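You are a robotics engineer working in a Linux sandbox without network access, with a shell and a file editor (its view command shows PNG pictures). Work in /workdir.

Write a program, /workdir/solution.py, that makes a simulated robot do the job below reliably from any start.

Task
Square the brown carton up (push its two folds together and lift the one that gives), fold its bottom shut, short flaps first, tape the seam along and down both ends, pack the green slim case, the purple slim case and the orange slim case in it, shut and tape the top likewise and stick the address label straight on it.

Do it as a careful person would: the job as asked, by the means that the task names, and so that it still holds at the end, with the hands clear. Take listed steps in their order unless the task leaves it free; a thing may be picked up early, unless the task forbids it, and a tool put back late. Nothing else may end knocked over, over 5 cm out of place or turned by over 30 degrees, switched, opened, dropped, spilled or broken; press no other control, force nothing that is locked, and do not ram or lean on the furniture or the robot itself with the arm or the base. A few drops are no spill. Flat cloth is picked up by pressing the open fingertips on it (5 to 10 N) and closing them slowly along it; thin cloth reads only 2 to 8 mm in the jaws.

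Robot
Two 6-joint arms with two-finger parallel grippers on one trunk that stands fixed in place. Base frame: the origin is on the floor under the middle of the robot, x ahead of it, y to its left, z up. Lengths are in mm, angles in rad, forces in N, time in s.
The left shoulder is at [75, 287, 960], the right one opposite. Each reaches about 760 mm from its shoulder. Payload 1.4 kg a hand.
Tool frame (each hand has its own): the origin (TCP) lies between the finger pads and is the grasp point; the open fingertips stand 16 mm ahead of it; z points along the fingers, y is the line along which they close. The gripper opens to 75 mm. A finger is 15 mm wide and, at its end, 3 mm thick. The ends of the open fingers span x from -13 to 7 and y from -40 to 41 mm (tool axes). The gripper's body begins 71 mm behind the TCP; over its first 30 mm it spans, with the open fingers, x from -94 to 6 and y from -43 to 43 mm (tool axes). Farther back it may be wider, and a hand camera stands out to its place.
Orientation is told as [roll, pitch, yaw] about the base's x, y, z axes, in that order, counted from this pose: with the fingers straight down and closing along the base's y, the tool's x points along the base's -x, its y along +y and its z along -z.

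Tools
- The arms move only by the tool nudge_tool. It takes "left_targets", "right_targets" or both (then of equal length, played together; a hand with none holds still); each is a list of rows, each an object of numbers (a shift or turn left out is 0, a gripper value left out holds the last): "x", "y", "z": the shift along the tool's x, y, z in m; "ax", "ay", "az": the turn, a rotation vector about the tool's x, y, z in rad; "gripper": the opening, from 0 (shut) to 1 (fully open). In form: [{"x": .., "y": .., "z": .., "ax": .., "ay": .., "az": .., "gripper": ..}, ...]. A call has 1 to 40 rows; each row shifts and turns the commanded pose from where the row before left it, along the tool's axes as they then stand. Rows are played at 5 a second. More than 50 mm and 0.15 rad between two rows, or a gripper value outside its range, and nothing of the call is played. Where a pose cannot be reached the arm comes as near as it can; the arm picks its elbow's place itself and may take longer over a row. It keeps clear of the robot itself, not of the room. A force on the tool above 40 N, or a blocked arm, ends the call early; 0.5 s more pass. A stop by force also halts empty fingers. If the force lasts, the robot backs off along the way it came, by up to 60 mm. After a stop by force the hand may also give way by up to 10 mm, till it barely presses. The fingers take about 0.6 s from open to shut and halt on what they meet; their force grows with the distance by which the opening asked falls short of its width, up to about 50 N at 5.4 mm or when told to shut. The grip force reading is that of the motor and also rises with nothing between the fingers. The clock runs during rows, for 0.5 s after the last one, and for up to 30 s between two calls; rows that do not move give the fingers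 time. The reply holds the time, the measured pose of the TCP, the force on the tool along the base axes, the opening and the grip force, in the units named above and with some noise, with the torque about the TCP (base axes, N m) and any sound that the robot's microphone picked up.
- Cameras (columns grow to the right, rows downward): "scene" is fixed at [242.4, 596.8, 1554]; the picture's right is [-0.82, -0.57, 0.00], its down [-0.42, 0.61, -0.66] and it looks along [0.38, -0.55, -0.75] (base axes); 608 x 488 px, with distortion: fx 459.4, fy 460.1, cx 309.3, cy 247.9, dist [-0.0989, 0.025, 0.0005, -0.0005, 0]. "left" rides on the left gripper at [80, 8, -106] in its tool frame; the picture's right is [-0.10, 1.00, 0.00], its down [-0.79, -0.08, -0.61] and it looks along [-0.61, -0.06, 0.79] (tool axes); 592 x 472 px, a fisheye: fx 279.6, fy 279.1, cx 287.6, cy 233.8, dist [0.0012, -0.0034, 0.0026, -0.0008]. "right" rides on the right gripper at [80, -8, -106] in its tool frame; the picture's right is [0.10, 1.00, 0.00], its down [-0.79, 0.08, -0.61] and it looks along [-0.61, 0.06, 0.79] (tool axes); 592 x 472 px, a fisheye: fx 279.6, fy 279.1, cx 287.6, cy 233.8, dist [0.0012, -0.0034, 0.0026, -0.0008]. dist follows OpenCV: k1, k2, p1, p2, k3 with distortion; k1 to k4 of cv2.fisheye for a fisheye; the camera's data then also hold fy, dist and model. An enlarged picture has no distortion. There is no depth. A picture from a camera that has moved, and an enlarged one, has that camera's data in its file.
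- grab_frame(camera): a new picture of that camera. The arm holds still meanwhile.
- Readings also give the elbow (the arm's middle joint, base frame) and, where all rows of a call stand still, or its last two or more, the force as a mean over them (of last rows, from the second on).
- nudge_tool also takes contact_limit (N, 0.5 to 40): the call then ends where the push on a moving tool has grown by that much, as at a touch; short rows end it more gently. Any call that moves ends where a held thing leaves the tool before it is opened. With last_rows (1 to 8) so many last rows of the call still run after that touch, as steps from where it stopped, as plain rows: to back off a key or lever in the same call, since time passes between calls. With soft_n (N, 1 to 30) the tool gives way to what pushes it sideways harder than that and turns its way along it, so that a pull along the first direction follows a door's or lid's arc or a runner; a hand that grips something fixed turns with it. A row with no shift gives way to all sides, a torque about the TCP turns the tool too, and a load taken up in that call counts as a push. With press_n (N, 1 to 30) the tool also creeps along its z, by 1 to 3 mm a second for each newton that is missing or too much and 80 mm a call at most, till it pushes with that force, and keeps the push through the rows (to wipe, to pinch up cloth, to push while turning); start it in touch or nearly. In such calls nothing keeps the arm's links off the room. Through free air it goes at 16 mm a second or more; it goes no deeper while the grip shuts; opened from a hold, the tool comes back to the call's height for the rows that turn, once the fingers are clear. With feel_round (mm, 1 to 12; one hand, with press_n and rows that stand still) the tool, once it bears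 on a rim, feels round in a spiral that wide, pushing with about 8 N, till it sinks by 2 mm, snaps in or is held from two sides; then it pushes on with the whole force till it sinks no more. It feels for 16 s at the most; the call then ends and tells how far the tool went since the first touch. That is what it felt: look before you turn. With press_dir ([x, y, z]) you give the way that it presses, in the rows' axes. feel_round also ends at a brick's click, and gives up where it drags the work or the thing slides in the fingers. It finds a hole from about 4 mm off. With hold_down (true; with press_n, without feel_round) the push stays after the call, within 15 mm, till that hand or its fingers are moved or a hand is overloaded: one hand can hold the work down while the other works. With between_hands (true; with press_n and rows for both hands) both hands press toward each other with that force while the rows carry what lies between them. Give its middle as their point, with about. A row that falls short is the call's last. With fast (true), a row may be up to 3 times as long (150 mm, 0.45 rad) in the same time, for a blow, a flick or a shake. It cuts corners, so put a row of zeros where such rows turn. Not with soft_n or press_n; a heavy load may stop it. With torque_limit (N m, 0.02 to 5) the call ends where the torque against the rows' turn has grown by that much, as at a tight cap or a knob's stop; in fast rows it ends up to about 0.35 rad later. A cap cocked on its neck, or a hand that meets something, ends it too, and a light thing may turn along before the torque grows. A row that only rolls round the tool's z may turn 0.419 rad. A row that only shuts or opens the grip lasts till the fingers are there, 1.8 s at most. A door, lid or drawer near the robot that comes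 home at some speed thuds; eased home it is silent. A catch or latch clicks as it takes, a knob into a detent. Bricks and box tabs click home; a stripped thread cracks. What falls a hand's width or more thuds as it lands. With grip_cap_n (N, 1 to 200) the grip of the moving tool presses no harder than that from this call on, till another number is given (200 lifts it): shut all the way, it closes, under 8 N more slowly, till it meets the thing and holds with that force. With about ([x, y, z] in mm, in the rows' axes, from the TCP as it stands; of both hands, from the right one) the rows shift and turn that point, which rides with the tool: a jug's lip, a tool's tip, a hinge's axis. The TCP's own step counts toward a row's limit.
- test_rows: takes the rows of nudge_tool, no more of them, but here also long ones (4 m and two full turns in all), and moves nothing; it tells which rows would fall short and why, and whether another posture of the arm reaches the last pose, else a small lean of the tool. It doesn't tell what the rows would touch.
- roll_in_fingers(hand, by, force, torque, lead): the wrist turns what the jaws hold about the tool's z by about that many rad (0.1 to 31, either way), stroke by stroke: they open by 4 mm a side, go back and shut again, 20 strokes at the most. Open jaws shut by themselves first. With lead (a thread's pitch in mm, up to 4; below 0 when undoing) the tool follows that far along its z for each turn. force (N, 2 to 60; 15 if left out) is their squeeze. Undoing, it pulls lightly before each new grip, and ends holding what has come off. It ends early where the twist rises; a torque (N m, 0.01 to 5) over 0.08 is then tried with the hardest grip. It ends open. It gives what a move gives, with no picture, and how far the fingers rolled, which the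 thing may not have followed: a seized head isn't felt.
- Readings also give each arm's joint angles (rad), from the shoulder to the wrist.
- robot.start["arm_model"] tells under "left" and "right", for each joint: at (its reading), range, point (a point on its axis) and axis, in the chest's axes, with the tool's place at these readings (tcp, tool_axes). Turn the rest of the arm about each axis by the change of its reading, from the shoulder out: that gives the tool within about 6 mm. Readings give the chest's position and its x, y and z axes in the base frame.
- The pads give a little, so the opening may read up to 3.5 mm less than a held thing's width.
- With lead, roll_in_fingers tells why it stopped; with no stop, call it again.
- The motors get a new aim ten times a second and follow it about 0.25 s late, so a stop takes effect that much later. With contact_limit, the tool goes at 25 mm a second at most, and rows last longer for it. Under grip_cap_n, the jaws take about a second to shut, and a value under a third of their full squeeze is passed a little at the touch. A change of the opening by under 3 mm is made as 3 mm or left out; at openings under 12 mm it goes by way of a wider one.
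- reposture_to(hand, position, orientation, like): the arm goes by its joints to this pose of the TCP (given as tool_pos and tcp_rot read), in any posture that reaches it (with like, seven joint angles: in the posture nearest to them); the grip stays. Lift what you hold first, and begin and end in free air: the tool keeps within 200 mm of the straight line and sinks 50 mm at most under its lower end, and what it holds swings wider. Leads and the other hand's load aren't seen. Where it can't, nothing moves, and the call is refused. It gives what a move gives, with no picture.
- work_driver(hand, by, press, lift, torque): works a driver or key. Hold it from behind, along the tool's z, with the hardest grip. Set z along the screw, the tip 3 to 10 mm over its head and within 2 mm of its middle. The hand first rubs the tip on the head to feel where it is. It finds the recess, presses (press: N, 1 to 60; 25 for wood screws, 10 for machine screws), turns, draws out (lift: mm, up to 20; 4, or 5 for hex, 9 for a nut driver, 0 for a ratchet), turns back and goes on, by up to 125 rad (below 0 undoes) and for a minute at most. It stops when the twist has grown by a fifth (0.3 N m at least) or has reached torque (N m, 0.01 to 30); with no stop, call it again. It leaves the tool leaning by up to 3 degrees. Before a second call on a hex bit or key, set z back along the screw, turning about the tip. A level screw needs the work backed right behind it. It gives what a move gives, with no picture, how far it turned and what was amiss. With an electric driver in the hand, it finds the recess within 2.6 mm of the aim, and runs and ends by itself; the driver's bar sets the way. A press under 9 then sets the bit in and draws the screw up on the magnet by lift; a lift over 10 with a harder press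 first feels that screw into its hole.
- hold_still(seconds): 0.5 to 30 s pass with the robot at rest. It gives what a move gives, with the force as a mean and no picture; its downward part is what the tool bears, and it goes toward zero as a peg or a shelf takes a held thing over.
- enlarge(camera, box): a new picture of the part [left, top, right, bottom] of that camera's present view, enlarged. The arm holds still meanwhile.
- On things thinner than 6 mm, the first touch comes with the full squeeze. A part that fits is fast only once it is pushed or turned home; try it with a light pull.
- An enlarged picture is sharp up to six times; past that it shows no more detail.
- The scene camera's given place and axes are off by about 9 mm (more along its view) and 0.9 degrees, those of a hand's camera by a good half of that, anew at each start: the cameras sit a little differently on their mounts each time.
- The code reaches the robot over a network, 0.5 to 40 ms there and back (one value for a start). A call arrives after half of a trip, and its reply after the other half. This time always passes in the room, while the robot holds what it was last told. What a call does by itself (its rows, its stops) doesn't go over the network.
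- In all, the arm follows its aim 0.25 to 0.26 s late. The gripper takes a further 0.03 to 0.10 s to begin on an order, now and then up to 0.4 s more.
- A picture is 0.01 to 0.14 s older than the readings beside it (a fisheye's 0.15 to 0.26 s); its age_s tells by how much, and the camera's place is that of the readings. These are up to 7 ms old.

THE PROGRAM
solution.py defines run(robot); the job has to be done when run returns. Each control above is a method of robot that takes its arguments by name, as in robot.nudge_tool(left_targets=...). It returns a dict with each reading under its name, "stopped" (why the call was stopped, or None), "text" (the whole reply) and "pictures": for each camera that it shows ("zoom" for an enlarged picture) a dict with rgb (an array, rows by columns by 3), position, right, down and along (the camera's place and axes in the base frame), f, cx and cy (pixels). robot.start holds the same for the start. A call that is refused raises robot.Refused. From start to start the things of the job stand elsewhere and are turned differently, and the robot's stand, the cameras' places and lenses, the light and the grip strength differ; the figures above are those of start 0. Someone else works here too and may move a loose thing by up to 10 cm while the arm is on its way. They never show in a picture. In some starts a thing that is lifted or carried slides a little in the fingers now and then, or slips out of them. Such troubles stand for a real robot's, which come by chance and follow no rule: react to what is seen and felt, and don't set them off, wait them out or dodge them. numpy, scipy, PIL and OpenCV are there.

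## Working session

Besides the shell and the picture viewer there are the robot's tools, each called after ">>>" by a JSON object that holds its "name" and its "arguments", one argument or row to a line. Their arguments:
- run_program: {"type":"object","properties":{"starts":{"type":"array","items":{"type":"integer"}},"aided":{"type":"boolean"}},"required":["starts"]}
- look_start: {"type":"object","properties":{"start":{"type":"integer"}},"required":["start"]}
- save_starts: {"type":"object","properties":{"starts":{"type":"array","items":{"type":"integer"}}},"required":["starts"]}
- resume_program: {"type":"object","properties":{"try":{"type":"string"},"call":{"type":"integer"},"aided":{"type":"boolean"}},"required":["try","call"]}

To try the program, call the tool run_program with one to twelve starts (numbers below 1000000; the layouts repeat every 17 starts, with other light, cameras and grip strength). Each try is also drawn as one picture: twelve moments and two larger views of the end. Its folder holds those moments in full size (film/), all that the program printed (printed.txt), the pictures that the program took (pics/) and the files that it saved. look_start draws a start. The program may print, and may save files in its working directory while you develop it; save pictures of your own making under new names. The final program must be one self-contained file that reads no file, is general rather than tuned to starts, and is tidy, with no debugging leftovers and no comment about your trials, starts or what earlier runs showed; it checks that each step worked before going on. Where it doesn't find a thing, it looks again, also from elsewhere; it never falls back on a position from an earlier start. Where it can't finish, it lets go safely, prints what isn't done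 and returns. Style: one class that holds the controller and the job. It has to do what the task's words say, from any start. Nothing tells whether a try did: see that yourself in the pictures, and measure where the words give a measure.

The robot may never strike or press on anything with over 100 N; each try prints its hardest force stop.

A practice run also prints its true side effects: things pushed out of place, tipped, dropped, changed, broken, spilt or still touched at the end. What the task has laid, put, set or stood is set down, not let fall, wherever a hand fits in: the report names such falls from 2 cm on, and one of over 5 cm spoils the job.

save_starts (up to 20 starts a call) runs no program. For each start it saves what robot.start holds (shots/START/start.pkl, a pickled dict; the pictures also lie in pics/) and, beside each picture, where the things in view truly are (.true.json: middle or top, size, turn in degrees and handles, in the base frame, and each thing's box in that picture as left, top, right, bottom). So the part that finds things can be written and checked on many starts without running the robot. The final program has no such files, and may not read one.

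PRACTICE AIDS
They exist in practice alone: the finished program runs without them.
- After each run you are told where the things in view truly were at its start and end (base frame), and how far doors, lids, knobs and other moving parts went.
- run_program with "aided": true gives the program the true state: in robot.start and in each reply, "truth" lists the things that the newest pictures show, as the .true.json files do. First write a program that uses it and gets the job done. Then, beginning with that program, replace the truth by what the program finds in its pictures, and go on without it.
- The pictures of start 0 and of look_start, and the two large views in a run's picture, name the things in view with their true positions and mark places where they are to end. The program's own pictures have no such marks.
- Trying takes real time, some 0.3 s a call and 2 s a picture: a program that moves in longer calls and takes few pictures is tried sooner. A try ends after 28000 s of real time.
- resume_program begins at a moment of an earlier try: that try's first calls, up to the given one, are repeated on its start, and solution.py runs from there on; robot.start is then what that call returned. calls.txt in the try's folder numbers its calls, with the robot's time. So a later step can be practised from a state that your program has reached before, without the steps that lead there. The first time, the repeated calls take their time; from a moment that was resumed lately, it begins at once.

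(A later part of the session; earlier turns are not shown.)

```bash
cd /workdir; cat src/90_pack.py src/91_label.py
```

```text
    # ---- Turning the carton over and packing it ----

    def turn_over(self):
        """Pinches the long walls under the carton's centre of weight and lifts, so that it swings onto its bottom."""
        pinched = self.pinched
        first = self.come_to(lambda: self.find_carton(SHUT)[[0, 1, 3]], lambda found: pinched(found, -16, 200, 55))
        last = self.packing
        self.together(pinched(first, -16, 102, 30), pinched(first, -16, 102, 10))
        self.settle(*HANDS, within=2.5)
        self.together(pinched(first, -16, 102, 0, 2), pinched(first, -16, 102, 0, 9), step=5)
        self.require(abs(length(self.point('left') - self.point('right')) - 180) < 12, 'the fingertips missed the walls')
        for height in (130, 160, 190):
            self.together(pinched(first, -16, height, 0, 9), step=8, rest=2)
            self.require(length(self.point('left') - self.point('right')) > 168, 'the fingertips slid off the walls')
        self.together(pinched((first + last) / 2, -22, 190, 0, 9), pinched(last, -30, 180, 0, 9), step=8, swing=3, rest=4)
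        self.together(*(pinched(last, along, height, 0, 9) for along, height in ((-30, 135), (-8, 112), (16, 84))), step=6)
        self.together(pinched(last, 16, 86, 0, 1), pinched(last, 16, 95, 35), pinched(last, 0, 210, 60), step=15)
        self.park(*HANDS)
        self.places['carton'] = vec(*last[:2], self.table + 52.3, last[2], 90, 0, 0, 0, 0)

    def tape_is_up(self):
        return np.median(self.see_tape(np.r_[self.box()[0][:2], self.table + 189])[1]) > .25

    def set_upright(self):
        """Turns the carton onto its taped bottom, from whichever side it stands or lies on."""
        if not self.lies_open(90):
            self.places['carton'][[2, 4]] = self.table + 136.5, 0
            self.find_carton(SHUT)
            if self.tape_is_up():
                self.turn_over()
        if self.lies_open(90):
            self.stand_up()
        self.places['carton'][[2, 4]] = self.table + 52.3, 90
        self.find_carton(OPEN)
        self.require(not self.tape_is_up(), 'the carton did not turn over')

    def on_case(self, place, height=0., grip=None, along=22, least=0):
        """The right hand on a lying case, leaned toward its shoulder no more than it has to be."""
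        middle, ahead, _ = axes_of(place)
        middle[2] = self.table + 16 + height
        back = unit((60 - middle[0], -300 - middle[1], 0))
        ahead *= np.sign(ahead @ (.6 * back - Y))
        (*_, low), (*_, high) = self.joint_range('right')
        if not low + .06 < inverse('right', middle + along * ahead, leaned(ahead))[5] < high - .06:
            ahead = -ahead
        return self.roomiest('right', [Aim(middle + along * ahead, leaned(ahead, lean * back), TIP, grip=grip)
                                       for lean in range(least, 46, 2)], .05)

    def is_at_hand(self, place, leeway=0):
        """Whether the upright hand reaches a case here, clear of the label's feeder and of the carton being packed."""
        aim, carton = self.on_case(place, 0, 68), vec(*self.packing[:2], self.table + 52.3, self.packing[2])
        return aim.R[2, 2] < -cos(7 + leeway) and self.clearance('right', aim, 'address label', carton=carton) > 6 - leeway

    def on_top(self, place, height=0.):
        return self.on_case(place, 22 + height, 0, 0, 16)

    def drag_case(self, name, goal_for):
        """Slides a case, by one fingertip on its top, from its place to goal_for(place)."""
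        place = self.come_to(lambda: self.find(name), lambda found: {'right': self.on_top(found, 90)})
        goal = goal_for(place)
        way = (goal - place) / max(length(goal - place), 1)
        place = place - 4 * way
        self.go('right', self.on_top(place, 90), by_joints=True)
        self.go('right', self.on_top(place, 12))
        self.settle('right', within=3)
        self.touch({'right': self.on_top(place, -4)}, -UP, 5)
        self.places[name] = goal
        start, end = self.aim['right'], self.on_top(goal - 4 * way, self.point('right')[2] - self.table - 38)
        R = end.R if end.R[:, 0] @ start.R[:, 0] > 0 else start.R
        self.go('right', shifted(end, R=R, force=2 * way[:3] - 5 * UP), step=8)
        self.lift_off('right', by=100 * UP)
        self.park('right')

    def draw_case(self, name):
        """Draws a case toward the right shoulder, short of the table's edge and past the carton, which makes way if need be."""

        def goal_for(place):
            back = (60 - place[0]) * ramp(place[0] - self.front, 50, 130)
            way = unit((back, -300 - place[1] - 3 * max(place[1] + 190 - self.packing[1], 0), 0, 0))
            return place + way * np.clip(self.reach_to(place) - 470, 45, 110)

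        self.find_carton()
        if min(self.clearance('right', self.on_top(self.places[name], height), 'carton') for height in (0, 90)) < 10:
            self.bring(self.packing + (0, 90, 0))
        self.drag_case(name, goal_for)

    @staticmethod
    def reach_to(place):
        return length(place[:2] - (60, -300))

    def in_carton(self, aside, height, grip=None):
        """The right hand's fingertips at this height over the table, its body clear of the carton's flaps."""
        middle, u, v = self.box()
        pitch, ahead = (np.interp(height, (70, 120, 170, 220), column) for column in ((-2, 3, 13, 20), (-7, -2, 8, 8)))
        middle[2] = self.table + height
        lean = np.interp(aside, (-36, -10, 10, 38), (12, 0, 0, -7))
        return self.roomiest('right', [Aim(middle + ahead * u + aside * v, leaned(-u, lean * v - (pitch + more) * u), grip=grip)
                                       for more in range(0, 16, 2)], .03)

    def take_case(self, name):
        for _ in range(6):
            if self.is_at_hand(self.find(name)):
                break
            self.draw_case(name)
        self.bring(self.packing, 25)
        place = self.come_to(lambda: self.find(name), lambda found: {'right': self.on_case(found, 110, 68)})
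        self.require(self.is_at_hand(place, 6), f'the {name} lies out of reach')
        self.go('right', self.on_case(place, 110), by_joints=True)
        self.straddle('right', self.on_case(place, 35, 68), self.on_case(place, 0, 68), name)
        self.grip(['right'], 0, 25)
        self.require(33 < self.opening('right') < 58, f'the hand missed the {name}')
        self.held['right'] = name
        self.go('right', self.on_case(place, 30), self.on_case(place, 90), step=15)

    def case_in_fingers(self, name):
        """How far the held case has shifted along its length and out of the fingers, and how far it has tipped."""
        p, R = forward('right', self.joints('right'))
        shots = [dict(shot, screens=[]) for shot in self.looks()]
        fits = [fit(shots, THINGS[name][0], lambda *sits: [held_case(*sits) @ R.T + p], (along, 0, 0), (10, 4, 4), 150)
                for along in (0, -40, 40)]
        sits, quality = max(fits, key=lambda found: found[1] - .002 * abs(found[0]).sum())
        return sits if quality > .4 else ZERO

    def beside_carton(self):
        _, u, v = self.box()
        return shifted(self.in_carton(0, 255), -200 * v - 40 * u)

    def put_case_back(self, name):
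        self.go('right', self.beside_carton(), by_joints=True)
        along, deep, _ = self.case_in_fingers(name)
        aims = [self.on_case(self.places[name], height + max(deep, 0), along=22 - along) for height in (120, 25, -2, 110)]
        self.go('right', aims[0], by_joints=True)
        self.go('right', *aims[1:3], step=10)
        self.grip(['right'], 68)
        self.go('right', aims[3])

    def put_case(self, name, aside):
        """Lowers the held case to the carton's floor, or else onto the cases that lie there, and lets it go."""
        self.go('right', self.beside_carton(), by_joints=True)
        self.go('right', self.in_carton(0, 255))
        self.require((abs(self.case_in_fingers(name) - (4, 0, 0)) < (16, 14, 14)).all(), f'the {name} lies badly in the fingers')
        earlier = self.places['carton']
        if (abs(self.find_carton(cameras=('scene', 'left')) - earlier)[:4] < (8, 8, 1, 3)).all():
            self.places['carton'] = earlier
        for heights in (255, 220, 170), (120, 80):
            self.go('right', *(self.in_carton(aside, height) for height in heights), step=15)
            self.settle('right', within=3)
            self.require(self.has_arrived('right', 10), f'the {name} met the carton')
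        for nudge in (0, 5, -5, 10, -10, 0):
            self.go('right', self.in_carton(aside + nudge, 62), self.in_carton(aside + nudge, 40), step=6)
            if self.point('right')[2] < self.table + 51:
                self.go('right', self.in_carton(aside + nudge, 21), step=6)
            if self.point('right')[2] < self.table + 38:
                break
        self.require(self.point('right')[2] < self.table + 72, f'the {name} did not go into the carton')
        self.held['right'] = None
        self.aim_here('right')
        self.grip(['right'], self.opening('right') + 11 if len(self.packed) < 2 else max(self.opening('right') + 5, 52))
        self.leave_carton()
        self.grip(['right'], 0, 25)
        if self.opening('right') > 20:
            self.held['right'] = name
            raise RuntimeError(f'the {name} stuck in the fingers')

    def leave_carton(self):
        """Takes the right hand up out of the carton, if it is in it."""
        along, aside, _ = self.on_carton('right')
        if abs(along) < 100 and abs(aside) < 75:
            for heights, grip in ((62, 110), None), ((140, 170, 220), None if self.held['right'] else 0):
                if heights := [height for height in heights if self.table + height > self.point('right')[2]]:
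                    self.go('right', *(self.in_carton(aside, height, grip) for height in heights), step=14)

    def look_inside(self):
        """Notes which cases lie on the carton's floor, and how far to the left of its middle."""
        self.go('right', self.in_carton(0, 255, 0), by_joints=True)
        self.go('right', self.in_carton(0, 225), rest=2)
        shot, (middle, u, v) = self.look('right'), self.box()
        starts = [np.r_[(middle + 15 * u + aside * v)[:2], self.table + 7, self.places['carton'][3]] for aside in (-55, 0, 55)]
        for name in CASES:
            place, quality = max((fit([shot], THINGS[name][0], case_shape, start, (8, 8, 0, 4), 130) for start in starts),
                                 key=lambda found: found[1])
            if quality > .4 and (abs((place[:3] - middle) @ np.c_[u, v]) < (70, 85)).all():
                self.packed[name] = (place[:3] - middle) @ v
        return sorted(self.packed.values())

    def spread_cases(self, aside):
        """Goes down beside the packed cases and opens the fingers in the middle, which pushes the cases to the walls."""
        self.go('right', *(self.in_carton(aside, height, 0) for height in (170, 120, 55)))
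        self.settle('right', within=2)
        self.go('right', self.in_carton(aside, 19), step=8)
        self.require(self.point('right')[2] < self.table + 34, 'the fingers found no gap between the cases')
        self.go('right', *(self.in_carton(0, 21, opening) for opening in (20, 35, 48, 56)), rest=4)
        self.grip(['right'], 45)
        self.leave_carton()

    def pack(self):
        """Lays a case along each long wall and the third one between them."""
        self.bring(self.packing)
        spreads = 0
        for _ in range(7):
            taken = self.look_inside()
            if len(taken) == 3:
                return self.park('right')
            if spreads < 2 and len(taken) == 2 and 62 < taken[1] - taken[0] < 111:
                self.spread_cases(np.mean(taken))
                spreads += 1
            elif spreads < 2 and len(taken) == 1 and abs(taken[0]) < 24:
                self.spread_cases(-36 if taken[0] > 0 else 38)
                spreads += 1
            else:
                name = min(set(CASES) - set(self.packed), key=lambda name: self.reach_to(self.places[name]))
                self.park('right')
                self.take_case(name)
                self.put_case(name, np.mean(taken) if len(taken) == 2 else -36 if taken and taken[0] > 0 else 38)
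        raise RuntimeError('the cases did not all go in')

    # ---- Labelling ----

    @staticmethod
    def pinch(p, ahead, pitch, grip=None):
        """The right hand's fingertips at p, one above the other, pointing ahead and down by `pitch`."""
        z, x = ahead * cos(pitch) - UP * sin(pitch), cross(ahead, UP)
        return Aim(p, np.column_stack([x, cross(z, x), z]), grip=grip)

    def at_feeder(self, back, up, pitch=20, grip=None):
        """The right hand at the end of the label that stands out from its feeder."""
        middle, ahead, _ = axes_of(self.places['address label'])
        middle[2] = self.table + 75 + up
        return self.pinch(middle - (42 + back) * ahead, ahead, pitch, grip)

    def on_label(self, along, aside, height):
        middle, u, v = self.box()
        return Aim(middle + along * u + (43 + aside) * v + (52.5 + height) * UP, leaned(v, 15 * v - 8 * u), grip=0)

    def clear_feeder(self):
        """Slides the carton to the left if it stands where the right hand has to be to take the label."""

        def room(aside):
            parcel = self.places['carton'][:4] + (0, aside, 0, 0)
            return min(0, *(self.clearance('right', self.at_feeder(*stage, 30), parcel=parcel) for stage in ((35, 8, 25), (0, 0, 20))))

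        if aside := max(range(0, int(max(195 - self.places['carton'][1], 1)), 25), key=room):
            self.slide_gun(self.gun_home)
            self.bring(self.places['carton'][[0, 1, 3]] + (0, aside + 12, 0), 20)

    def take_label(self):
        """Pinches the label's free end and peels it off."""
        self.come_to(lambda: self.find('address label'), lambda _: {'right': self.at_feeder(40, 60, 45, 30)})
        self.go('right', self.at_feeder(35, 8, 25))
        self.settle('right', within=2)
        self.go('right', self.at_feeder(0, 0), step=10)
        self.settle('right', within=2)
        self.grip(['right'], 0)
        self.held['right'] = 'address label'
        self.go('right', *(self.at_feeder(*stage) for stage in ((0, 12), (5, 40, 25), (15, 80, 30), (25, 130, 30))), step=8)

    def put_label_back(self):
        self.go('right', self.at_feeder(0, 130, 30), by_joints=True)
        self.go('right', self.at_feeder(0, 50, 25), self.at_feeder(0, 4), step=8)
        self.grip(['right'], 20)
        self.go('right', self.at_feeder(40, 4), self.at_feeder(40, 130, 45), step=10)

    def label_in_fingers(self):
        """How far the label is shifted and twisted in the fingers."""
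        p, R = forward('right', self.joints('right'))

        def see(shots):
            shots = [dict(shot, screens=[]) for shot in shots]
            sits, quality = fit(shots, 'white', lambda *sits: [held_label(*sits) @ R.T + p], ZERO, (4, 4, 3), 110)
            return sits if quality > .55 else None

        sits = self.search(see, ('scene', 'left'))
        if sits is None:
            self.held['right'] = None
            raise RuntimeError('the label is not in the fingers')
        return sits

    def lay_label(self):
        """Lays the label along the seam on the left flap, far end first."""
        aside = along = twist = 0.

        def over_place(back, height, grip=None):
            middle, u, v = self.box()
            aim = self.pinch(middle - (42 + back) * u + 43 * v + (52.5 + height) * UP, u, 30, grip)
            return aim._replace(R=aim.R @ turn(Y, -twist), at=TIP + (aside, 0, along))

        self.find_carton(SHUT, cameras=('scene', 'left'))
        self.go('right', shifted(over_place(0, 115), -130 * self.box()[2]), over_place(0, 95))
        self.find_carton(cameras=('scene', 'left'))
        self.go('left', self.on_label(120, -40, 125), by_joints=True, rest=2)
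        aside, along, twist = self.label_in_fingers()
        self.go('right', over_place(-12, 80))
        self.settle('right', within=1.5)
        self.go('right', over_place(-14, 58), over_place(-4, 35), over_place(0, 14), step=8)
        self.go('left', self.on_label(35, 30, 70), by_joints=True)
        self.touch({'left': self.on_label(35, 0, 10)}, -UP, 6)
        self.go('right', over_place(0, 19, 14), rest=4)
        self.held['right'], self.labelled = None, True
        self.go('right', over_place(15, 16), over_place(40, 16), step=6)
        self.go('right', over_place(50, 60), shifted(over_place(30, 120), -120 * self.box()[2]))
        self.lift_off('left')
        self.park('right')

    def press_label(self):
        """Presses the label down all over, from its middle line outward."""
        self.go('left', self.on_label(35, 0, 60), by_joints=True)
        self.touch({'left': self.on_label(35, 0, 10)}, -UP, 6)
        top = self.on_carton('left')[2]
        self.lift_off('left', by=15 * UP)
        for aside, way in (0, -1), (-26, 1), (26, -1):
            dabs = [self.on_label(way * along, aside, top) for along in (-45, -22, 0, 22, 45)]
            self.go('left', *(shifted(dab, up * UP, force=-force * UP) for dab in dabs
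                              for up, force in ((12, 0), (0, 0), (0, 7), (0, 7), (0, 0), (12, 0))), step=12)
        self.retreat('left')
        self.park('left')

    def label_is_on(self):
        """Looks whether the label lies on the carton's top, in line with its edges."""
        shots, carton, (middle, _, v) = self.looks(), self.places['carton'], self.box()
        place, quality = fit(shots, 'white', label_shape, np.r_[middle + 43 * v - 22.5 * UP, carton[3]], (10, 10, 0, 3), 130)
        carton = self.match(standing_shape, [carton], STANDING_STEPS, [dict(shot, screens=label_shape(*place)) for shot in shots])
        if quality < .6 or carton is None:
            return False
        middle, u, v = axes_of(carton)
        return abs(place[3] - carton[3]) < 8 and (abs((place[:3] - middle) @ np.c_[u, v]) < (56, 54)).all()

    def label(self):
        if not self.labelled:
            self.clear_feeder()
            self.take_label()
            self.lay_label()
        self.press_label()
        self.require(self.label_is_on(), 'the label does not lie straight on the carton')
```

```bash
cd /workdir; cat src/5_find.py src/92_job.py; cat dev/h.py; cat dev/sol_arr.py dev/arr.py
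```

```text
    # ---- Finding things ----

    def looks(self, cameras=CAMERAS):
        return [self.look(camera) for camera in cameras]

    def search(self, see, cameras=CAMERAS, shots=None):
        """What `see` makes of these cameras' pictures. While that is None, their hands look from elsewhere."""
        found = see(shots or self.looks(cameras))
        if found is not None or 'scene' not in cameras:
            return found
        free = [hand for hand in HANDS if hand in cameras]
        before = {hand: self.aim[hand] for hand in free}
        self.retreat(*free)
        above = {hand: self.aim[hand] for hand in free}
        for degrees in LOOKOUTS[:len(free) + 1]:
            if found is None:
                self.move(**{hand: self.posture(hand, degrees, None) for hand in free}, by_joints=True, rest=2)
                found = see(self.looks(cameras))
        self.together(above, by_joints=True)
        self.together(before)
        return found

    def spot(self, name, shots, near=None):
        """Place and heading of a thing on the table, or None if these pictures do not show it."""
        kind, shape, size, height, radius = THINGS[name]
        shots = [dict(shot, screens=shot['screens'] + self.screens) for shot in shots]
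        centre, reach = (vec(500, 100, 0), 560) if near is None else (vec(*near[:2], 0), radius + 110)
        guess = sweep(shots, kind, size, centre + UP * (self.table + height), reach) - (0, 0, height, 0)
        flips = (0,) if shape is not gun_shape else (0, 180) if near is None else (180 * (cos(guess[3] - near[3]) < 0),)
        starts = [guess + (0, 0, 0, flip) for flip in flips] + [near] * (shape is gun_shape and near is not None)
        fits = [fit(shots, kind, shape, np.r_[start[:2], self.table, start[3]], (6, 6, 2 * (len(shots) > 1), 3), radius)
                for start in starts]
        fits = [(place, quality, leftover(shots, kind, shape(*place), radius)) for place, quality in fits]
        place, quality, left = max(fits, key=lambda found: found[1] - found[2])
        least, most = (.7, .12) if len(shots) == 1 else {'card': (.5, np.inf), 'white': (.35, .3)}.get(kind, (.5, .3))
        plain = quality > least and left < most
        return place if plain and abs(place[2] - self.table) < 25 else None

    def find(self, name, cameras=CAMERAS, shots=None):
        """Where a thing lies now. It is sought where it lay before, and then all over the table.

        For what is to be gripped, the camera of a hand close by counts first, since it shares that hand's errors.
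        """

        def see(pictures):
            near = self.places.get(name)
            alone = [[shot] for shot in pictures if name in ('tape gun', *CASES)]
            close = [shots for shots in alone if near is not None and length(shots[0]['place'] - near[:3]) < 310]
            trials = [(shots, near) for shots in (*close, pictures)] + [(pictures, None)] * (near is not None)
            for trial in trials + [(shots, near) for shots in alone]:
                if (found := self.spot(name, *trial)) is not None:
                    return found

        place = self.search(see, cameras, shots)
        self.require(place is not None, f'the {name} was not found')
        self.places[name] = place
        return place

    def retreat(self, *hands, height=300):
        """Lifts these hands straight up till they pass over all that stands on the table."""
        for hand in hands:
            self.aim_here(hand)
        low = {hand: self.table + height - self.point(hand)[2] for hand in hands}
        if any(rise > 0 for rise in low.values()):
            self.move(**{hand: shifted(self.aim[hand], UP * rise) for hand, rise in low.items() if rise > 0})

    def come_to(self, find, hover):
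        """Takes the hands to hover(place) and looks again, till the thing is still where they went."""
        place = find()
        for _ in range(4):
            self.move(**hover(place), by_joints=True, rest=2)
            earlier, place = place, find()
            if length(place[:2] - earlier[:2]) < 15:
                return place
        raise RuntimeError('a thing kept moving')

    def match(self, shape, guesses, steps, shots):
        """The values of the carton's shape near one of the guesses, or None if the pictures show no such shape."""
        fits = [fit(shots, 'card', shape, guess, steps, 290) for guess in guesses]
        fits = [(values, quality, leftover(shots, 'card', shape(*values), 290)) for values, quality in fits]
        values, quality, left = max(fits, key=lambda found: found[1] - 2 * found[2])
        if quality < .85 - .05 * len(self.packed) or left > .06:
            return None
        self.screens = shape(*values)
        return values

    def follow(self, shape, guesses, steps, cameras=CAMERAS):
        values = self.search(lambda shots: self.match(shape, guesses, steps, shots), cameras)
        self.require(values is not None, 'the carton is not as it should be')
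        return values

    # ---- The job ----

    def let_go(self):
        """Sets down or releases what the hands hold, and takes them clear."""
        self.call('hold_still', seconds=1)
        for hand in HANDS:
            if self.opening(hand) < 12 and self.held[hand] != 'address label':
                self.held[hand] = None
        ways = {hand: [Aim(self.point(hand), self.aim[hand].R, self.aim[hand].at,
                           grip=None if self.held[hand] else self.opening(hand) + 12)] for hand in HANDS}
        upright = self.held['left'] and self.aim['left'].R[2, 0] < -.4
        if self.held['left']:
            rise = np.clip(self.box()[0][2] + 150 - self.point('left', ROLLER)[2], 0, 200 if upright else 40)
            aside = upright * max(110 - self.on_carton('left')[1], 0) * self.box()[2]
            ways['left'] += [shifted(ways['left'][0], by) for by in (rise * UP, rise * UP + aside)]
        self.move(**ways, step=15, rest=4)
        if 'carton' in self.places and tuple(self.places['carton'][4:7]) == (90, 0, 0):
            self.leave_carton()
        if self.held['left']:
            self.retreat('right')
            self.park('right')
            if upright:
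                self.go('left', *self.gun_aside())
            self.regain_command('left')
            self.lay_gun_down()
        self.retreat('right')
        self.retreat('left')
        self.park('left')
        if self.held['right'] in CASES:
            self.put_case_back(self.held['right'])
        elif self.held['right']:
            self.put_label_back()
        self.held['right'] = None
        self.park('right')

    def attempt(self, step, tries=6):
        """Does a step, and after each trouble lets go and begins it anew. Tells whether it got done."""
        for _ in range(tries):
            try:
                step()
                return True
            except TROUBLES as trouble:
                print(f'Trouble: {trouble}.')
            for _ in range(3):
                try:
                    self.let_go()
                    break
                except TROUBLES as trouble:
                    print(f'Trouble in letting go: {trouble}.')
        return False

    def steps(self):
        return {'calibrating the cameras': self.calibrate, 'finding the things': self.take_stock,
                'squaring the carton up': self.set_up, 'shutting and taping the bottom': self.seal,
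                'turning the carton over': self.set_upright, 'packing the cases': self.pack,
                'shutting and taping the top': self.seal, 'sticking the label on': self.label}

    def run(self):
        undone = self.steps()
        for name, step in self.steps().items():
            if not self.attempt(step):
                break
            del undone[name]
        if self.gun_home is not None and not self.attempt(lambda: self.slide_gun(self.gun_home)):
            undone['putting the tape gun back'] = None
        print('Not done: ' + ', '.join(undone) + '.' if undone else 'The carton is packed, taped and labelled.')


def run(robot):
    CartonJob(robot).run()
"""dev harness: logging, pictures, truth, checkpoints"""
import sys,os,pickle,copy,inspect,time,traceback
sys.path[:0]=['/workdir','/workdir/dev']
_src=''.join(open(f).read() for f in sorted(__import__('glob').glob('/workdir/src/[0-9]*.py')))
open('core_used.py','w').write(_src); sys.path.insert(0,os.getcwd()); sys.dont_write_bytecode=True
from core_used import *
np.set_printoptions(precision=1,suppress=True,linewidth=200)
def I(v): return str(np.round(np.asarray(v,float)).astype(int).tolist()).replace(' ','')
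SKIP=('robot','lf','tf')
class Dev(CartonJob):
    def __init__(s,robot,resume=None):
        s.n=0; s.lf=open('log.txt','w'); s.tf=open('trace.txt','w'); s.truth={}; s.fresh={}
        CartonJob.__init__(s,robot); s.note(robot.start)
        if resume:
            t,c=resume; d=pickle.load(open(f'/workdir/runs/{t}/ck{c}.pk','rb')); s.__dict__.update(d); s.reading.update({k:v for k,v in robot.start.items() if k!='pictures'})
            for f in d.get('extra',{}): pass
    def note(s,r):
        if r.get('truth') is not None:
            s.fresh={t['name']:t for t in r['truth']}; s.truth.update(s.fresh)
    def log(s,*a): print(*a,file=s.lf,flush=True); print('==',*a,file=s.tf,flush=True)
    def ck(s,tag=''):
        pickle.dump({k:v for k,v in s.__dict__.items() if k not in SKIP},open(f'ck{s.n}.pk','wb')); s.log('CK',s.n,tag,'t%.0f'%s.reading['clock'])
    def call(s,control,**k):
        r=CartonJob.call(s,control,**k); s.n+=1; s.note(r)
        if control=='nudge_tool' and s.held['left']:
            o=[]
            for h in HANDS:
                (p,R),(p2,R2)=forward(h,s.sent[h]),forward(h,s.motors(h)); o+=[I(p-p2),'%.0f %.2f'%(length(p-p2),length(rotvec(R@R2.T))),'F',s.reading[h+'_force'],'%.1f'%length(vec(*s.reading[h+'_force']))]
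            print('      lag',s.n,len(k.get('left_targets',[])),*o,'STOP' if r['stopped'] else '',file=s.tf)
        for l in r['text'].split('\n'):
            if not l.startswith(('clock','stops so','left_','right_','chest','left joints','right joints')) and l.strip() and control!='grab_frame': (s.log if not l.startswith('heard') else lambda *a:print(*a,file=s.tf))('  #%d>>'%s.n,l[:170])
        return r
    def where(s):
        return '<'.join(f'{f.function}:{f.lineno}' for f in inspect.stack(0)[2:6] if f.function not in('go','together','move','grip','run','<module>','look','where'))[:60]
    def move(s,left=None,right=None,**k):
        try: CartonJob.move(s,left,right,**k)
        finally:
            for h,w in zip(HANDS,(left,right)):
                if w:
                    a=s.aim[h]; R=forward(h,s.joints(h))[1]
                    print(f"#{s.n} t{s.reading['clock']:.0f} {s.where()} {h[0]} p{I(s.point(h))} e{I(s.point(h)-a.p)} r{I(np.degrees(rotvec(R@a.R.T)))} F{I(s.push(h))} g{s.opening(h):.0f} m{s.slack(h,a):.2f}",file=s.tf,flush=True)
    def look(s,camera,name=None):
        shot=CartonJob.look(s,camera); nm=f'p{s.n:03d}_{name or camera}'
        if not getattr(s,'nopics',0):
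            cv2.imwrite(nm+'.png',shot['rgb'][:,:,::-1]); pickle.dump(dict(shot,truth=s.fresh,where=s.where()),open(nm+'.pkl','wb'))
        return shot
    def T(s,name=''): return s.truth[('brown carton '+name).strip()]
    def flaps(s,end='bottom'): return ' '.join('%s%.0f'%(n[0],s.truth.get(f'brown carton {n} {end} flap',{'now':-99})['now']) for n in('left','right','front','back'))+' sq%.0f'%s.T('left wall')['now']
    def spot(s,name,shots,near=None):
        p=CartonJob.spot(s,name,shots,near); tn={'flat carton':'brown carton','tape gun':'red tape gun'}.get(name,name.replace(' case',' slim case')); t=s.truth.get(tn); o=''
        if t and p is not None:
            c=vec(*t['centre']); yaw=t['yaw']
            if name=='flat carton': c=c+turn(UP,yaw)@vec(85,0,0)
            if name=='tape gun': c=c+turn(UP,yaw)@vec(-91,-16,0)
            if name in('flat carton','address label'): yaw+=90
            o='d'+I([*(p[:2]-c[:2]),(p[3]-yaw+90)%180-90])
        print('spot',name,None if p is None else I(p),o,'q%.2f'%QL[-1],file=s.tf if p is not None else s.lf,flush=True); return p
    def match(s,shape,g,*a,**k):
        p=CartonJob.match(s,shape,g,*a,**k); print('follow#%d'%s.n,shape.__name__,None if p is None else I(p),'q',np.round(QL[-len(g):],2).tolist(),'l',np.round(LL[-len(g):],2).tolist(),s.tru(),file=s.tf if p is not None or 'lies_open' in s.where() else s.lf,flush=True); return p
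    def tru(s):
        try:
            f,k,l,r=(vec(*s.T(n)['centre']) for n in('','back wall','left wall','right wall')); c=(f+k+l+r)/4; v=f-k; v*=np.sign(v[1])
            return 'TRUE '+I([*c,heading(v)-90])+' B '+s.flaps()+' T '+s.flaps('top')[:-5]
        except KeyError: return 'TRUE ?'
import core_used as _C
QL=[0];LL=[0]; _fit,_lo=_C.fit,_C.leftover
def _f(*a,**k):
    r=_fit(*a,**k); QL.append(float(r[1])); return r
def _l(*a,**k):
    r=_lo(*a,**k); LL.append(float(r)); return r
_C.fit,_C.leftover=_f,_l
def steps(s,*names):
    for n in names:
        getattr(s,n)(); s.ck(n+' '+s.tru())
def go(robot,fn,resume=None,cls=Dev):
    s=cls(robot,resume)
    try: fn(s)
    except Exception as e: s.log('EXC',repr(e),[f'{f.name}:{f.lineno}' for f in traceback.extract_tb(e.__traceback__)[1:]]); print('EXC',repr(e)[:150])
def auto(robot,plan,redo=0,cls=Dev):
    """plan: list of step names or callables; a resumed run goes on after the step of its checkpoint"""
    import glob
    res=None
    if robot.start['clock']>1:
        c=[]
        for f in sorted(glob.glob('/workdir/runs/*/ck*.pk'))[::-1][:400]:
            try: d=pickle.load(open(f,'rb')); r=d['reading']
            except Exception: continue
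            c.append((abs(r['clock']-robot.start['clock'])/10+sum(length(vec(*r[h+'_tool_pos'])-robot.start[h+'_tool_pos']) for h in HANDS),len(c),f,d['n']))
        e,_,f,n=min(c); res=f.split('/')[-2],n
    def main(s):
        if res: s.log('resumed',res,'%.2f'%e)
        k=plan.count(0)
        for i,st in list(enumerate(plan))[k:]:
            s.nopics=st=='calibrate'
            if isinstance(st,str): n,*a=st.split(':'); getattr(s,n)(*a)
            else: st(s)
            s.stage=i+1; s.ck((st if isinstance(st,str) else st.__name__)+' '+s.tru())
    go(robot,main,res,cls)
def _fo(s,hand,flap,a,b,_f=CartonJob.fold_on):
    try: _f(s,hand,flap,a,b)
    finally:
        if s.truth: s.note(s.call('grab_frame',camera='scene')); print('   ',flap,b,'tw',s.twists[flap],s.tru(),file=s.tf)
Dev.fold_on=_fo
def _ro(s,aim,n,f,_f=CartonJob.roll):
    k=len(s.sounds); r=_f(s,aim,n,f); c,u,v=s.box(); B=np.c_[u,v,UP]
    snd=[x[7:] for x in s.sounds[k:]]
    print('    roll',I((s.point('left')-c-52.5*UP)@B),I(s.push('left')@B),I((s.point('right')-c-52.5*UP)@B),snd,troller(s) if s.truth and DEEP[0] and (DEEP[0]>1 or n[2]<.5 or s.on_carton('left')[0]>80) else '',file=s.tf); return r
DEEP=[0]
def troller(s):
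    s.note(s.call('grab_frame',camera='scene')); t=s.fresh.get('red tape gun')
    if not t or 'centre' not in t: return '?'
    try:
        z=forward('left',s.joints('left'))[1][:,2]; a=unit(vec(*t['centre'])-t['handles'][0]); b=unit(cross(z,a)); x=a*cos(9.7)+b*sin(9.7); y=cross(z,x); p=vec(*t['centre'])+141.5*x+50.5*y
        f,k,l,r=(vec(*s.T(n)['centre']) for n in('','back wall','left wall','right wall')); c=(f+k+l+r)/4; v=unit(f-k); v*=np.sign(v[1]); u=unit(l-r); u*=np.sign(u[0]); w=cross(u,v)
        return 'T'+I((p-c-52.5*w)@np.c_[u,v,w])+' tilt%.0f'%np.degrees(u[2])
    except Exception as e: return repr(e)
Dev.roll=_ro
def inhand(s):
    if not s.truth: return
    s.looks(('scene','left')); t=s.fresh.get('red tape gun')
    if t:
        p,R=forward('left',s.joints('left')); s.log('gun centre',I((vec(*t['centre'])-p)@R),'(45,-16,0) handle',[I((vec(*h)-p)@R) for h in t.get('handles',[])],'(-46,0,0) w',s.opening('left'))
def unfold(s,shot,name):
    m,u,v=s.box(); top=m+52.5*UP; o=[]
    for c,a,hl in((top-113.5*u-50*UP,UP,50),(top,u,114),(top+113.5*u-50*UP,-UP,50)):
        g=plane(c,a,v,hl,88,1); o.append(np.dstack([sample(shot,shot['rgb'][:,:,k].astype(np.float32),g) for k in(2,1,0)]))
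    cv2.imwrite(name+'.png',np.hstack(o).astype(np.uint8))
def chk(s):
    s.find_carton((90,90,90,90)); m,u,v=s.box(); top=m+52.5*UP
    unfold(s,s.look('scene'),'u0')
    a=Aim(top+135*u+100*v+20*UP,leaned(u+.5*v,10*v)); s.go('left',shifted(a,60*UP),by_joints=True); s.go('left',a,rest=2); unfold(s,s.look('left'),'u1'); s.retreat('left'); s.park('left')
    a=Aim(top-125*u-100*v+20*UP,leaned(-u-.5*v,-10*v)); s.go('right',shifted(a,60*UP),by_joints=True); s.go('right',a,rest=2); unfold(s,s.look('right'),'u2'); s.retreat('right'); s.park('right')

def _cg(s,_f=CartonJob.check_gun):
    try: _f(s)
    finally: print('    gun',np.round(s.roller_at-ROLLER,1),'q%.2f'%QL[-1],file=s.tf)
Dev.check_gun=_cg

def _w(name,ck=True):
    f=getattr(Dev,name)
    def g(s,*a,**k):
        s.nopics=name=='calibrate'
        try: r=f(s,*a,**k)
        except RuntimeError as e:
            if not getattr(e,'seen',0): e.seen=1; s.log('ERR #%d'%s.n,e,[f'{x.name}:{x.lineno}' for x in traceback.extract_tb(e.__traceback__)[1:] if x.name not in('g','require')],s.tru())
            raise
        if ck: s.ck(name+('' if r is None else '='+str(r))+' '+s.tru())
        else: print('--',name,r,file=s.tf)
        return r
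    setattr(Dev,name,g)
for _n in 'calibrate set_up seal set_upright pack label let_go'.split(): _w(_n)
for _n in 'take_stock drag_flat square stand_up carry shove draw_case slide_gun fold_short_flaps hold_seam tape_near_end tape_seam tape_far_end lay_gun_down check_tape turn_over look_inside take_case put_case take_label lay_label label_is_on tape_is_up'.split(): _w(_n,False)
def full(robot,first=0,pre=None,last=99):
    """the whole job, or from step `first` of a resumed run"""
    def job(s):
        if pre: pre(s)
        st=s.steps(); s.steps=lambda:dict(list(st.items())[first:last]); 
        try: s.run()
        finally: del s.steps
    auto(robot,[job] if not first else [0,job])
SKIP=SKIP+('steps',)
def _lf(s,_f=CartonJob.label_in_fingers):
    r=_f(s); print('    label in fingers',np.round(r,1),'q%.2f'%QL[-1],file=s.tf); return r
Dev.label_in_fingers=_lf
def _cf(s,name,_f=CartonJob.case_in_fingers):
    r=_f(s,name); t=s.fresh.get(name.replace(' case',' slim case')); p,R=forward('right',s.joints('right'))
    s.log('    case in fingers',name,np.round(r,1),np.round(QL[-3:],2).tolist(),t and I((vec(*t['centre'])-p)@R-TIP+(22,0,3))); return r
Dev.case_in_fingers=_cf
import sys; sys.path.insert(0,'/workdir/dev')
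from arr import *
G,P,O=CASES
def a4(s): put(s,G,325,-310,130); flat(s,215); put(s,O,500,-45,175)
def a10(s): put(s,G,385,-350,112); gun(s,600,470,5)
def a13(s): put(s,G,350,-320,140); put(s,P,420,-185,143)
def a0(s): put(s,G,410,-135,-90)
def run(robot): arranged(robot,{4:a4,10:a10,13:a13,0:a0})
"""practice only: the robot first rearranges things, then does the job from there"""
from h import *
import h
for _n in 'drag_case clear_feeder way_out'.split(): h._w(_n,False)
L=pickle.load(open('/workdir/dev/layouts.pk','rb'))
def layout(robot):
    t={t['name']:t for t in robot.start['truth']}
    def d(l): return sum(length(vec(*t[n]['centre'][:2])-p[:2]) for n,p in zip(('green slim case','purple slim case','orange slim case','address label'),(*l['cases'],l['label'])) if n in t)
    return min(L,key=lambda k:d(L[k]))
def put(s,name,x,y,hd):
    """hd: heading of the tool's x at the goal"""
    pl=s.come_to(lambda:s.find(name),lambda f:{'right':s.on_case(f,110,68)})
    h0=pl[3]+180*round((hd-pl[3])/180)
    def at(x,y,hd,z,g=None): return Aim(vec(x,y,s.table+16+z),leaned(turn(UP,hd)[:,0]),TIP,grip=g)
    s.go('right',at(*pl[:2],h0,110,68),by_joints=True); s.straddle('right',at(*pl[:2],h0,35,68),at(*pl[:2],h0,0,68),name); s.grip(['right'],0,25)
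    s.go('right',at(*pl[:2],h0,70),at(x,y,hd,70),at(x,y,hd,15),step=15); s.settle('right',within=3); s.go('right',at(x,y,hd,0),step=5); s.grip(['right'],68); s.go('right',at(x,y,hd,110)); s.park('right')
    s.places[name]=vec(x,y,s.table,(hd+90)%180-90); s.log('arranged',name,I(s.find(name)))
def flat(s,y):
    s.room=(y-275,900); s.drag_flat()
def gun(s,*p): s.slide_gun(vec(p[0],p[1],s.table,p[2])); s.log('arranged gun',I(s.places['tape gun']))
def arranged(robot,plans):
    k=layout(robot)
    def job(s):
        s.log('layout',k); st=s.steps()
        if k in plans:
            s.calibrate(); s.take_stock(); plans[k](s); s.places.clear(); s.ck('arranged'); del st['calibrating the cameras']
        s.steps=lambda:dict(st)
        try: s.run()
        finally: del s.steps
    auto(robot,[job])
```

```bash
cd /workdir/runs; cut -c1-230 132_start206/log.txt | head -40; echo; grep -n -E "^#4(5[0-9]|6[0-9]|7[0-9]|8[0-9]|9[0-9]) |spot (green|purple|orange)" 132_start206/trace.txt | cut -c1-200 | head -70
```

```text
layout 2
CK 59 calibrate TRUE [391,143,747,24] B l0 r-0 f0 b0 sq2 T l0 r-0 f0 b t93
CK 136 set_up TRUE [398,80,876,12] B l0 r0 f-0 b-1 sq89 T l0 r1 f-1 b1 t254
CK 376 seal TRUE [382,72,876,26] B l90 r90 f90 b90 sq90 T l0 r1 f1 b1 t600
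CK 419 set_upright TRUE [366,35,792,1] B l90 r90 f90 b90 sq90 T l0 r1 f1 b1 t656
  #472>> stopped in row 4 (right hand): the force on the tool passed its limit at 45 N (the readings are from after the stop); the commanded pose is now the measured one
ERR #472 the arms were stopped: stopped in row 4 (right hand): the force on the tool passed its limit at 45 N (the readings are from after the stop); the commanded pose is now the measured one ['take_case:1654', 'straddle:763', 'g
CK 480 let_go TRUE [378,30,792,3] B l90 r90 f90 b90 sq90 T l0 r1 f-1 b-1 t729
  #503>> right hand out of reach, approached as far as the arm can: row 3 (row 3: the arm would meet the robot's body; short by 5.0 mm and 0.0 rad)
  #505>> right hand out of reach, approached as far as the arm can: row 1 (row 1: the arm would meet the robot's body; short by 8.0 mm and 0.017 rad)
  #507>> right hand out of reach, approached as far as the arm can: row 1 (row 1: the arm would meet the robot's body; short by 11.0 mm and 0.017 rad)
  #509>> right hand out of reach, approached as far as the arm can: row 1 (row 1: the arm would meet the robot's body; short by 9.0 mm and 0.017 rad)
ERR #510 an arm could not reach its place ['take_case:1654', 'straddle:763', 'go:728', 'move:36', 'move:716', 'move:36', 'move:714'] TRUE [378,30,792,3] B l90 r90 f90 b90 sq90 T l0 r1 f-1 b-1
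CK 518 let_go TRUE [378,30,792,3] B l90 r90 f90 b90 sq90 T l0 r1 f-1 b-1 t768
  #547>> right hand out of reach, approached as far as the arm can: row 1 (row 1: the arm would meet the robot's body; short by 12.0 mm and 0.052 rad)
  #550>> right hand out of reach, approached as far as the arm can: row 1 (row 1: the arm would meet the robot's body; short by 19.0 mm and 0.0 rad)
  #552>> right hand out of reach, approached as far as the arm can: row 1 (row 1: the arm would meet the robot's body; short by 8.0 mm and 0.017 rad)
ERR #553 an arm could not reach its place ['take_case:1654', 'straddle:763', 'go:728', 'move:36', 'move:716', 'move:36', 'move:714'] TRUE [378,30,792,3] B l90 r90 f90 b90 sq90 T l0 r1 f-1 b-1
CK 561 let_go TRUE [378,30,792,3] B l90 r90 f90 b90 sq90 T l0 r1 f-1 b-1 t810
  #588>> right hand out of reach, approached as far as the arm can: row 3 (row 3: the arm would meet the robot's body; short by 8.0 mm and 0.0 rad)
ERR #588 reposture_to was refused: it found no way there; nothing moved ['take_case:1654', 'straddle:763', 'go:728', 'move:36', 'move:712', 'regain_command:723', 'call:24', 'call:569'] TRUE [378,30,792,3] B l90 r90 f90 b90 sq90 T 
CK 596 let_go TRUE [378,30,792,3] B l90 r90 f90 b90 sq90 T l0 r1 f-1 b-1 t844
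  #619>> right hand out of reach, approached as far as the arm can: row 3 (row 3: the arm would meet the robot's body; short by 6.0 mm and 0.0 rad)
  #621>> right hand out of reach, approached as far as the arm can: row 1 (row 1: the arm would meet the robot's body; short by 11.0 mm and 0.035 rad)
  #623>> right hand out of reach, approached as far as the arm can: row 1 (row 1: the arm would meet the robot's body; short by 11.0 mm and 0.017 rad)
  #625>> right hand out of reach, approached as far as the arm can: row 1 (row 1: the arm would meet the robot's body; short by 11.0 mm and 0.017 rad)
ERR #626 an arm could not reach its place ['take_case:1654', 'straddle:763', 'go:728', 'move:36', 'move:716', 'move:36', 'move:714'] TRUE [378,30,792,3] B l90 r90 f90 b90 sq90 T l0 r1 f-1 b-1
CK 634 let_go TRUE [378,30,792,3] B l90 r90 f90 b90 sq90 T l0 r1 f-1 b-1 t883
  #657>> right hand out of reach, approached as far as the arm can: row 3 (row 3: the arm would meet the robot's body; short by 8.0 mm and 0.0 rad)
  #659>> right hand out of reach, approached as far as the arm can: row 1 (row 1: the arm would meet the robot's body; short by 12.0 mm and 0.035 rad)
  #661>> right hand out of reach, approached as far as the arm can: row 1 (row 1: the arm would meet the robot's body; short by 11.0 mm and 0.017 rad)
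  #663>> right hand out of reach, approached as far as the arm can: row 1 (row 1: the arm would meet the robot's body; short by 8.0 mm and 0.017 rad)
ERR #664 an arm could not reach its place ['take_case:1654', 'straddle:763', 'go:728', 'move:36', 'move:716', 'move:36', 'move:714'] TRUE [378,30,792,3] B l90 r90 f90 b90 sq90 T l0 r1 f-1 b-1
CK 672 let_go TRUE [378,30,792,3] B l90 r90 f90 b90 sq90 T l0 r1 f-1 b-1 t920
CK 700 job TRUE [378,30,792,3] B l90 r90 f90 b90 sq90 T l0 r1 f-1 b-1 t957

34:spot green case [270,-240,732,-89] d[-8,-11,-2] q0.81
35:spot purple case [343,-190,739,-91] d[-8,-15,-1] q0.81
36:spot orange case [422,-188,736,81] d[-6,-19,0] q0.69
533:#450 t696 look_inside:1720<g:143<pack:1746 r p[382,18,993] e[-4,3,-2] r[0,0,0] F[0,0,1] g0 m0.12
534:#451 t697 look_inside:1721<g:143<pack:1746 r p[384,21,960] e[-3,5,-6] r[0,1,0] F[0,-1,2] g0 m0.28
536:#453 t701 park:792<pack:1757<g:143<attempt:1919 r p[266,-259,1025] e[0,-2,4] r[0,-1,0] F[1,1,-3] g0 m0.35
537:spot green case [271,-240,726,-90] d[-7,-11,-3] q0.92
539:spot green case [271,-239,729,-90] d[-7,-10,-3] q0.91
540:#464 t709 come_to:935<take_case:1651<g:143<pack:1758 r p[272,-261,866] e[1,0,-1] r[0,0,0] F[0,0,1] g68 m0.55
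541:spot green case [265,-240,740,-90] d[-13,-11,-3] q0.94
542:#468 t711 take_case:1653<g:143<pack:1758 r p[265,-263,868] e[0,-1,2] r[0,0,0] F[0,0,-2] g68 m0.53
543:#469 t712 straddle:763<take_case:1654<g:143 r p[261,-264,789] e[-4,-1,-2] r[0,0,1] F[0,0,2] g68 m0.37
544:#470 t713 settle:752<straddle:764<take_case:1654<g:143 r p[262,-265,790] e[-3,-2,-2] r[0,0,0] F[0,1,2] g68 m0.37
545:#471 t714 settle:752<straddle:764<take_case:1654<g:143 r p[266,-263,791] e[1,0,0] r[0,0,0] F[0,0,0] g68 m0.37
547:#472 t715 straddle:763<take_case:1654<g:143 r p[262,-264,780] e[0,0,0] r[0,0,0] F[0,0,0] g68 m0.37
549:#474 t718 let_go:1895<g:143<attempt:1925 l p[224,462,1008] e[1,-1,0] r[0,0,0] F[0,0,0] g12 m0.42
550:#474 t718 let_go:1895<g:143<attempt:1925 r p[264,-263,780] e[1,0,0] r[0,0,0] F[0,0,0] g75 m0.37
551:#475 t722 retreat:929<let_go:1905<g:143<attempt:1925 r p[262,-263,1042] e[-2,0,2] r[2,-7,-1] F[1,0,-2] g75 m-0.09
552:#476 t723 retreat:929<let_go:1906<g:143<attempt:1925 l p[225,462,1037] e[1,0,-3] r[-1,0,0] F[-2,-1,2] g12 m0.31
553:#477 t724 park:792<let_go:1907<g:143<attempt:1925 l p[211,459,1018] e[-2,-2,4] r[1,0,0] F[4,2,-4] g0 m0.44
554:#479 t728 park:792<let_go:1913<g:143<attempt:1925 r p[264,-259,1023] e[-1,-2,1] r[0,0,0] F[1,1,-1] g0 m0.35
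557:#484 t733 look_inside:1720<g:143<pack:1746 r p[378,19,996] e[-7,6,1] r[0,0,1] F[1,-1,0] g0 m0.13
558:#485 t734 look_inside:1721<g:143<pack:1746 r p[380,20,961] e[-5,6,-4] r[0,0,0] F[0,-1,1] g0 m0.28
560:#487 t739 park:792<pack:1757<g:143<attempt:1919 r p[265,-257,1025] e[-1,0,3] r[0,-1,0] F[1,1,-2] g0 m0.35
561:spot green case [222,-276,733,-90] d[-11,-18,-2] q0.65
563:spot green case [222,-276,732,-90] d[-11,-18,-2] q0.65
564:#498 t747 come_to:935<take_case:1651<g:143<pack:1758 r p[222,-298,865] e[0,1,-2] r[0,0,0] F[0,0,2] g68 m0.39
565:spot green case [218,-268,740,-92] d[-15,-10,-4] q0.94
588:spot green case [222,-282,726,-90] d[-11,-24,-2] q0.71
590:spot green case [222,-284,724,-90] d[-11,-26,-2] q0.72
592:spot green case [219,-267,740,-92] d[-14,-9,-4] q0.94
594:spot green case [218,-268,740,-92] d[-15,-10,-4] q0.94
618:spot green case [222,-279,729,-90] d[-11,-21,-2] q0.75
620:spot green case [222,-282,727,-90] d[-10,-24,-2] q0.77
622:spot green case [218,-266,740,-91] d[-14,-8,-3] q0.94
624:spot green case [218,-268,740,-92] d[-15,-10,-4] q0.94
641:spot green case [222,-278,730,-90] d[-11,-20,-2] q0.76
643:spot green case [222,-280,730,-90] d[-11,-22,-2] q0.77
645:spot green case [218,-267,740,-91] d[-15,-9,-3] q0.94
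668:spot green case [222,-278,730,-90] d[-11,-20,-2] q0.68
670:spot green case [222,-280,729,-90] d[-11,-22,-2] q0.70
672:spot green case [218,-266,740,-91] d[-15,-8,-3] q0.94
```

```bash
cd /workdir/runs; cut -c1-250 132_start204/log.txt | head -70; cat 132_start204/printed.txt | head -30
```

```text
layout 0
CK 59 calibrate TRUE [535,150,747,0] B l0 r-0 f0 b0 sq2 T l0 r-0 f0 b t94
arranged green case [408,-137,740,-91]
CK 87 arranged t151
  #159>> right hand out of reach, approached as far as the arm can: row 1 (row 1: the arm can't take that pose from this posture; short by 0.0 mm and 0.087 rad)
CK 169 set_up TRUE [473,88,876,9] B l0 r0 f-0 b-1 sq89 T l0 r1 f-0 b0 t300
ERR #273 the near flap did not fold ['fold_short_flaps:1278', 'fold:1254', '_fo:100', 'fold_on:1267'] TRUE [464,100,876,25] B l72 r82 f-1 b-3 sq87 T l0 r1 f-1 b2
CK 281 let_go TRUE [464,107,876,25] B l66 r54 f-1 b-1 sq88 T l0 r1 f2 b0 t456
ERR #340 the far flap did not fold ['fold_short_flaps:1272', 'fold:1254', '_fo:100', 'fold_on:1267'] TRUE [414,83,890,23] B l88 r61 f-2 b-1 sq88 T l0 r1 f6 b0
CK 348 let_go TRUE [431,71,876,17] B l76 r41 f-1 b-1 sq88 T l0 r1 f1 b1 t537
follow#402 standing_shape None q [0.8] l [0.01] TRUE [408,80,876,38] B l76 r54 f-2 b-1 sq88 T l0 r1 f-0 b2
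CK 589 seal TRUE [430,76,876,30] B l90 r90 f90 b90 sq90 T l0 r1 f1 b1 t890
CK 631 set_upright TRUE [453,53,792,-1] B l90 r90 f90 b90 sq90 T l0 r1 f1 b0 t945
    case in fingers green case [ 2.8 -1.  -2. ] [0.72, 0.75, 0.69] [1,2,-1]
    case in fingers purple case [-1.2  2.1 -2. ] [0.82, 0.83, 0.79] [-3,3,4]
ERR #834 the fingers found no gap between the cases ['pack:1750', 'spread_cases:1736'] TRUE [436,58,792,2] B l90 r90 f90 b90 sq90 T l6 r1 f-1 b-1
CK 844 let_go TRUE [436,58,792,2] B l90 r90 f90 b90 sq90 T l1 r1 f-1 b-1 t1220
ERR #856 the fingers found no gap between the cases ['pack:1750', 'spread_cases:1736'] TRUE [436,58,792,2] B l90 r90 f90 b90 sq90 T l10 r1 f-1 b-1
CK 866 let_go TRUE [436,58,792,2] B l90 r90 f90 b90 sq90 T l2 r1 f-1 b-1 t1252
ERR #881 the fingers found no gap between the cases ['pack:1750', 'spread_cases:1736'] TRUE [438,59,792,2] B l90 r90 f90 b90 sq90 T l9 r1 f-1 b-1
CK 891 let_go TRUE [438,60,792,2] B l90 r90 f90 b90 sq90 T l1 r1 f-1 b-1 t1286
ERR #906 the fingers found no gap between the cases ['pack:1750', 'spread_cases:1736'] TRUE [439,60,792,2] B l90 r90 f90 b90 sq90 T l9 r1 f-1 b-1
CK 916 let_go TRUE [439,61,792,1] B l90 r90 f90 b90 sq90 T l0 r1 f-1 b-1 t1320
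ERR #928 the fingers found no gap between the cases ['pack:1750', 'spread_cases:1736'] TRUE [439,61,792,1] B l90 r90 f90 b90 sq90 T l11 r1 f-1 b-1
CK 938 let_go TRUE [439,61,792,1] B l90 r90 f90 b90 sq90 T l2 r1 f-1 b-1 t1352
ERR #977 the fingers found no gap between the cases ['pack:1750', 'spread_cases:1736'] TRUE [425,50,796,1] B l90 r90 f90 b90 sq90 T l7 r1 f-1 b-1
CK 987 let_go TRUE [418,43,792,-7] B l90 r90 f90 b90 sq90 T l1 r1 f-1 b-1 t1418
CK 1013 job TRUE [418,43,792,-7] B l90 r90 f90 b90 sq90 T l1 r1 f-1 b-1 t1454
Trouble: the near flap did not fold.
Trouble: the far flap did not fold.
Trouble: the fingers found no gap between the cases.
Trouble: the fingers found no gap between the cases.
Trouble: the fingers found no gap between the cases.
Trouble: the fingers found no gap between the cases.
Trouble: the fingers found no gap between the cases.
Trouble: the fingers found no gap between the cases.
Not done: packing the cases, shutting and taping the top, sticking the label on.
```

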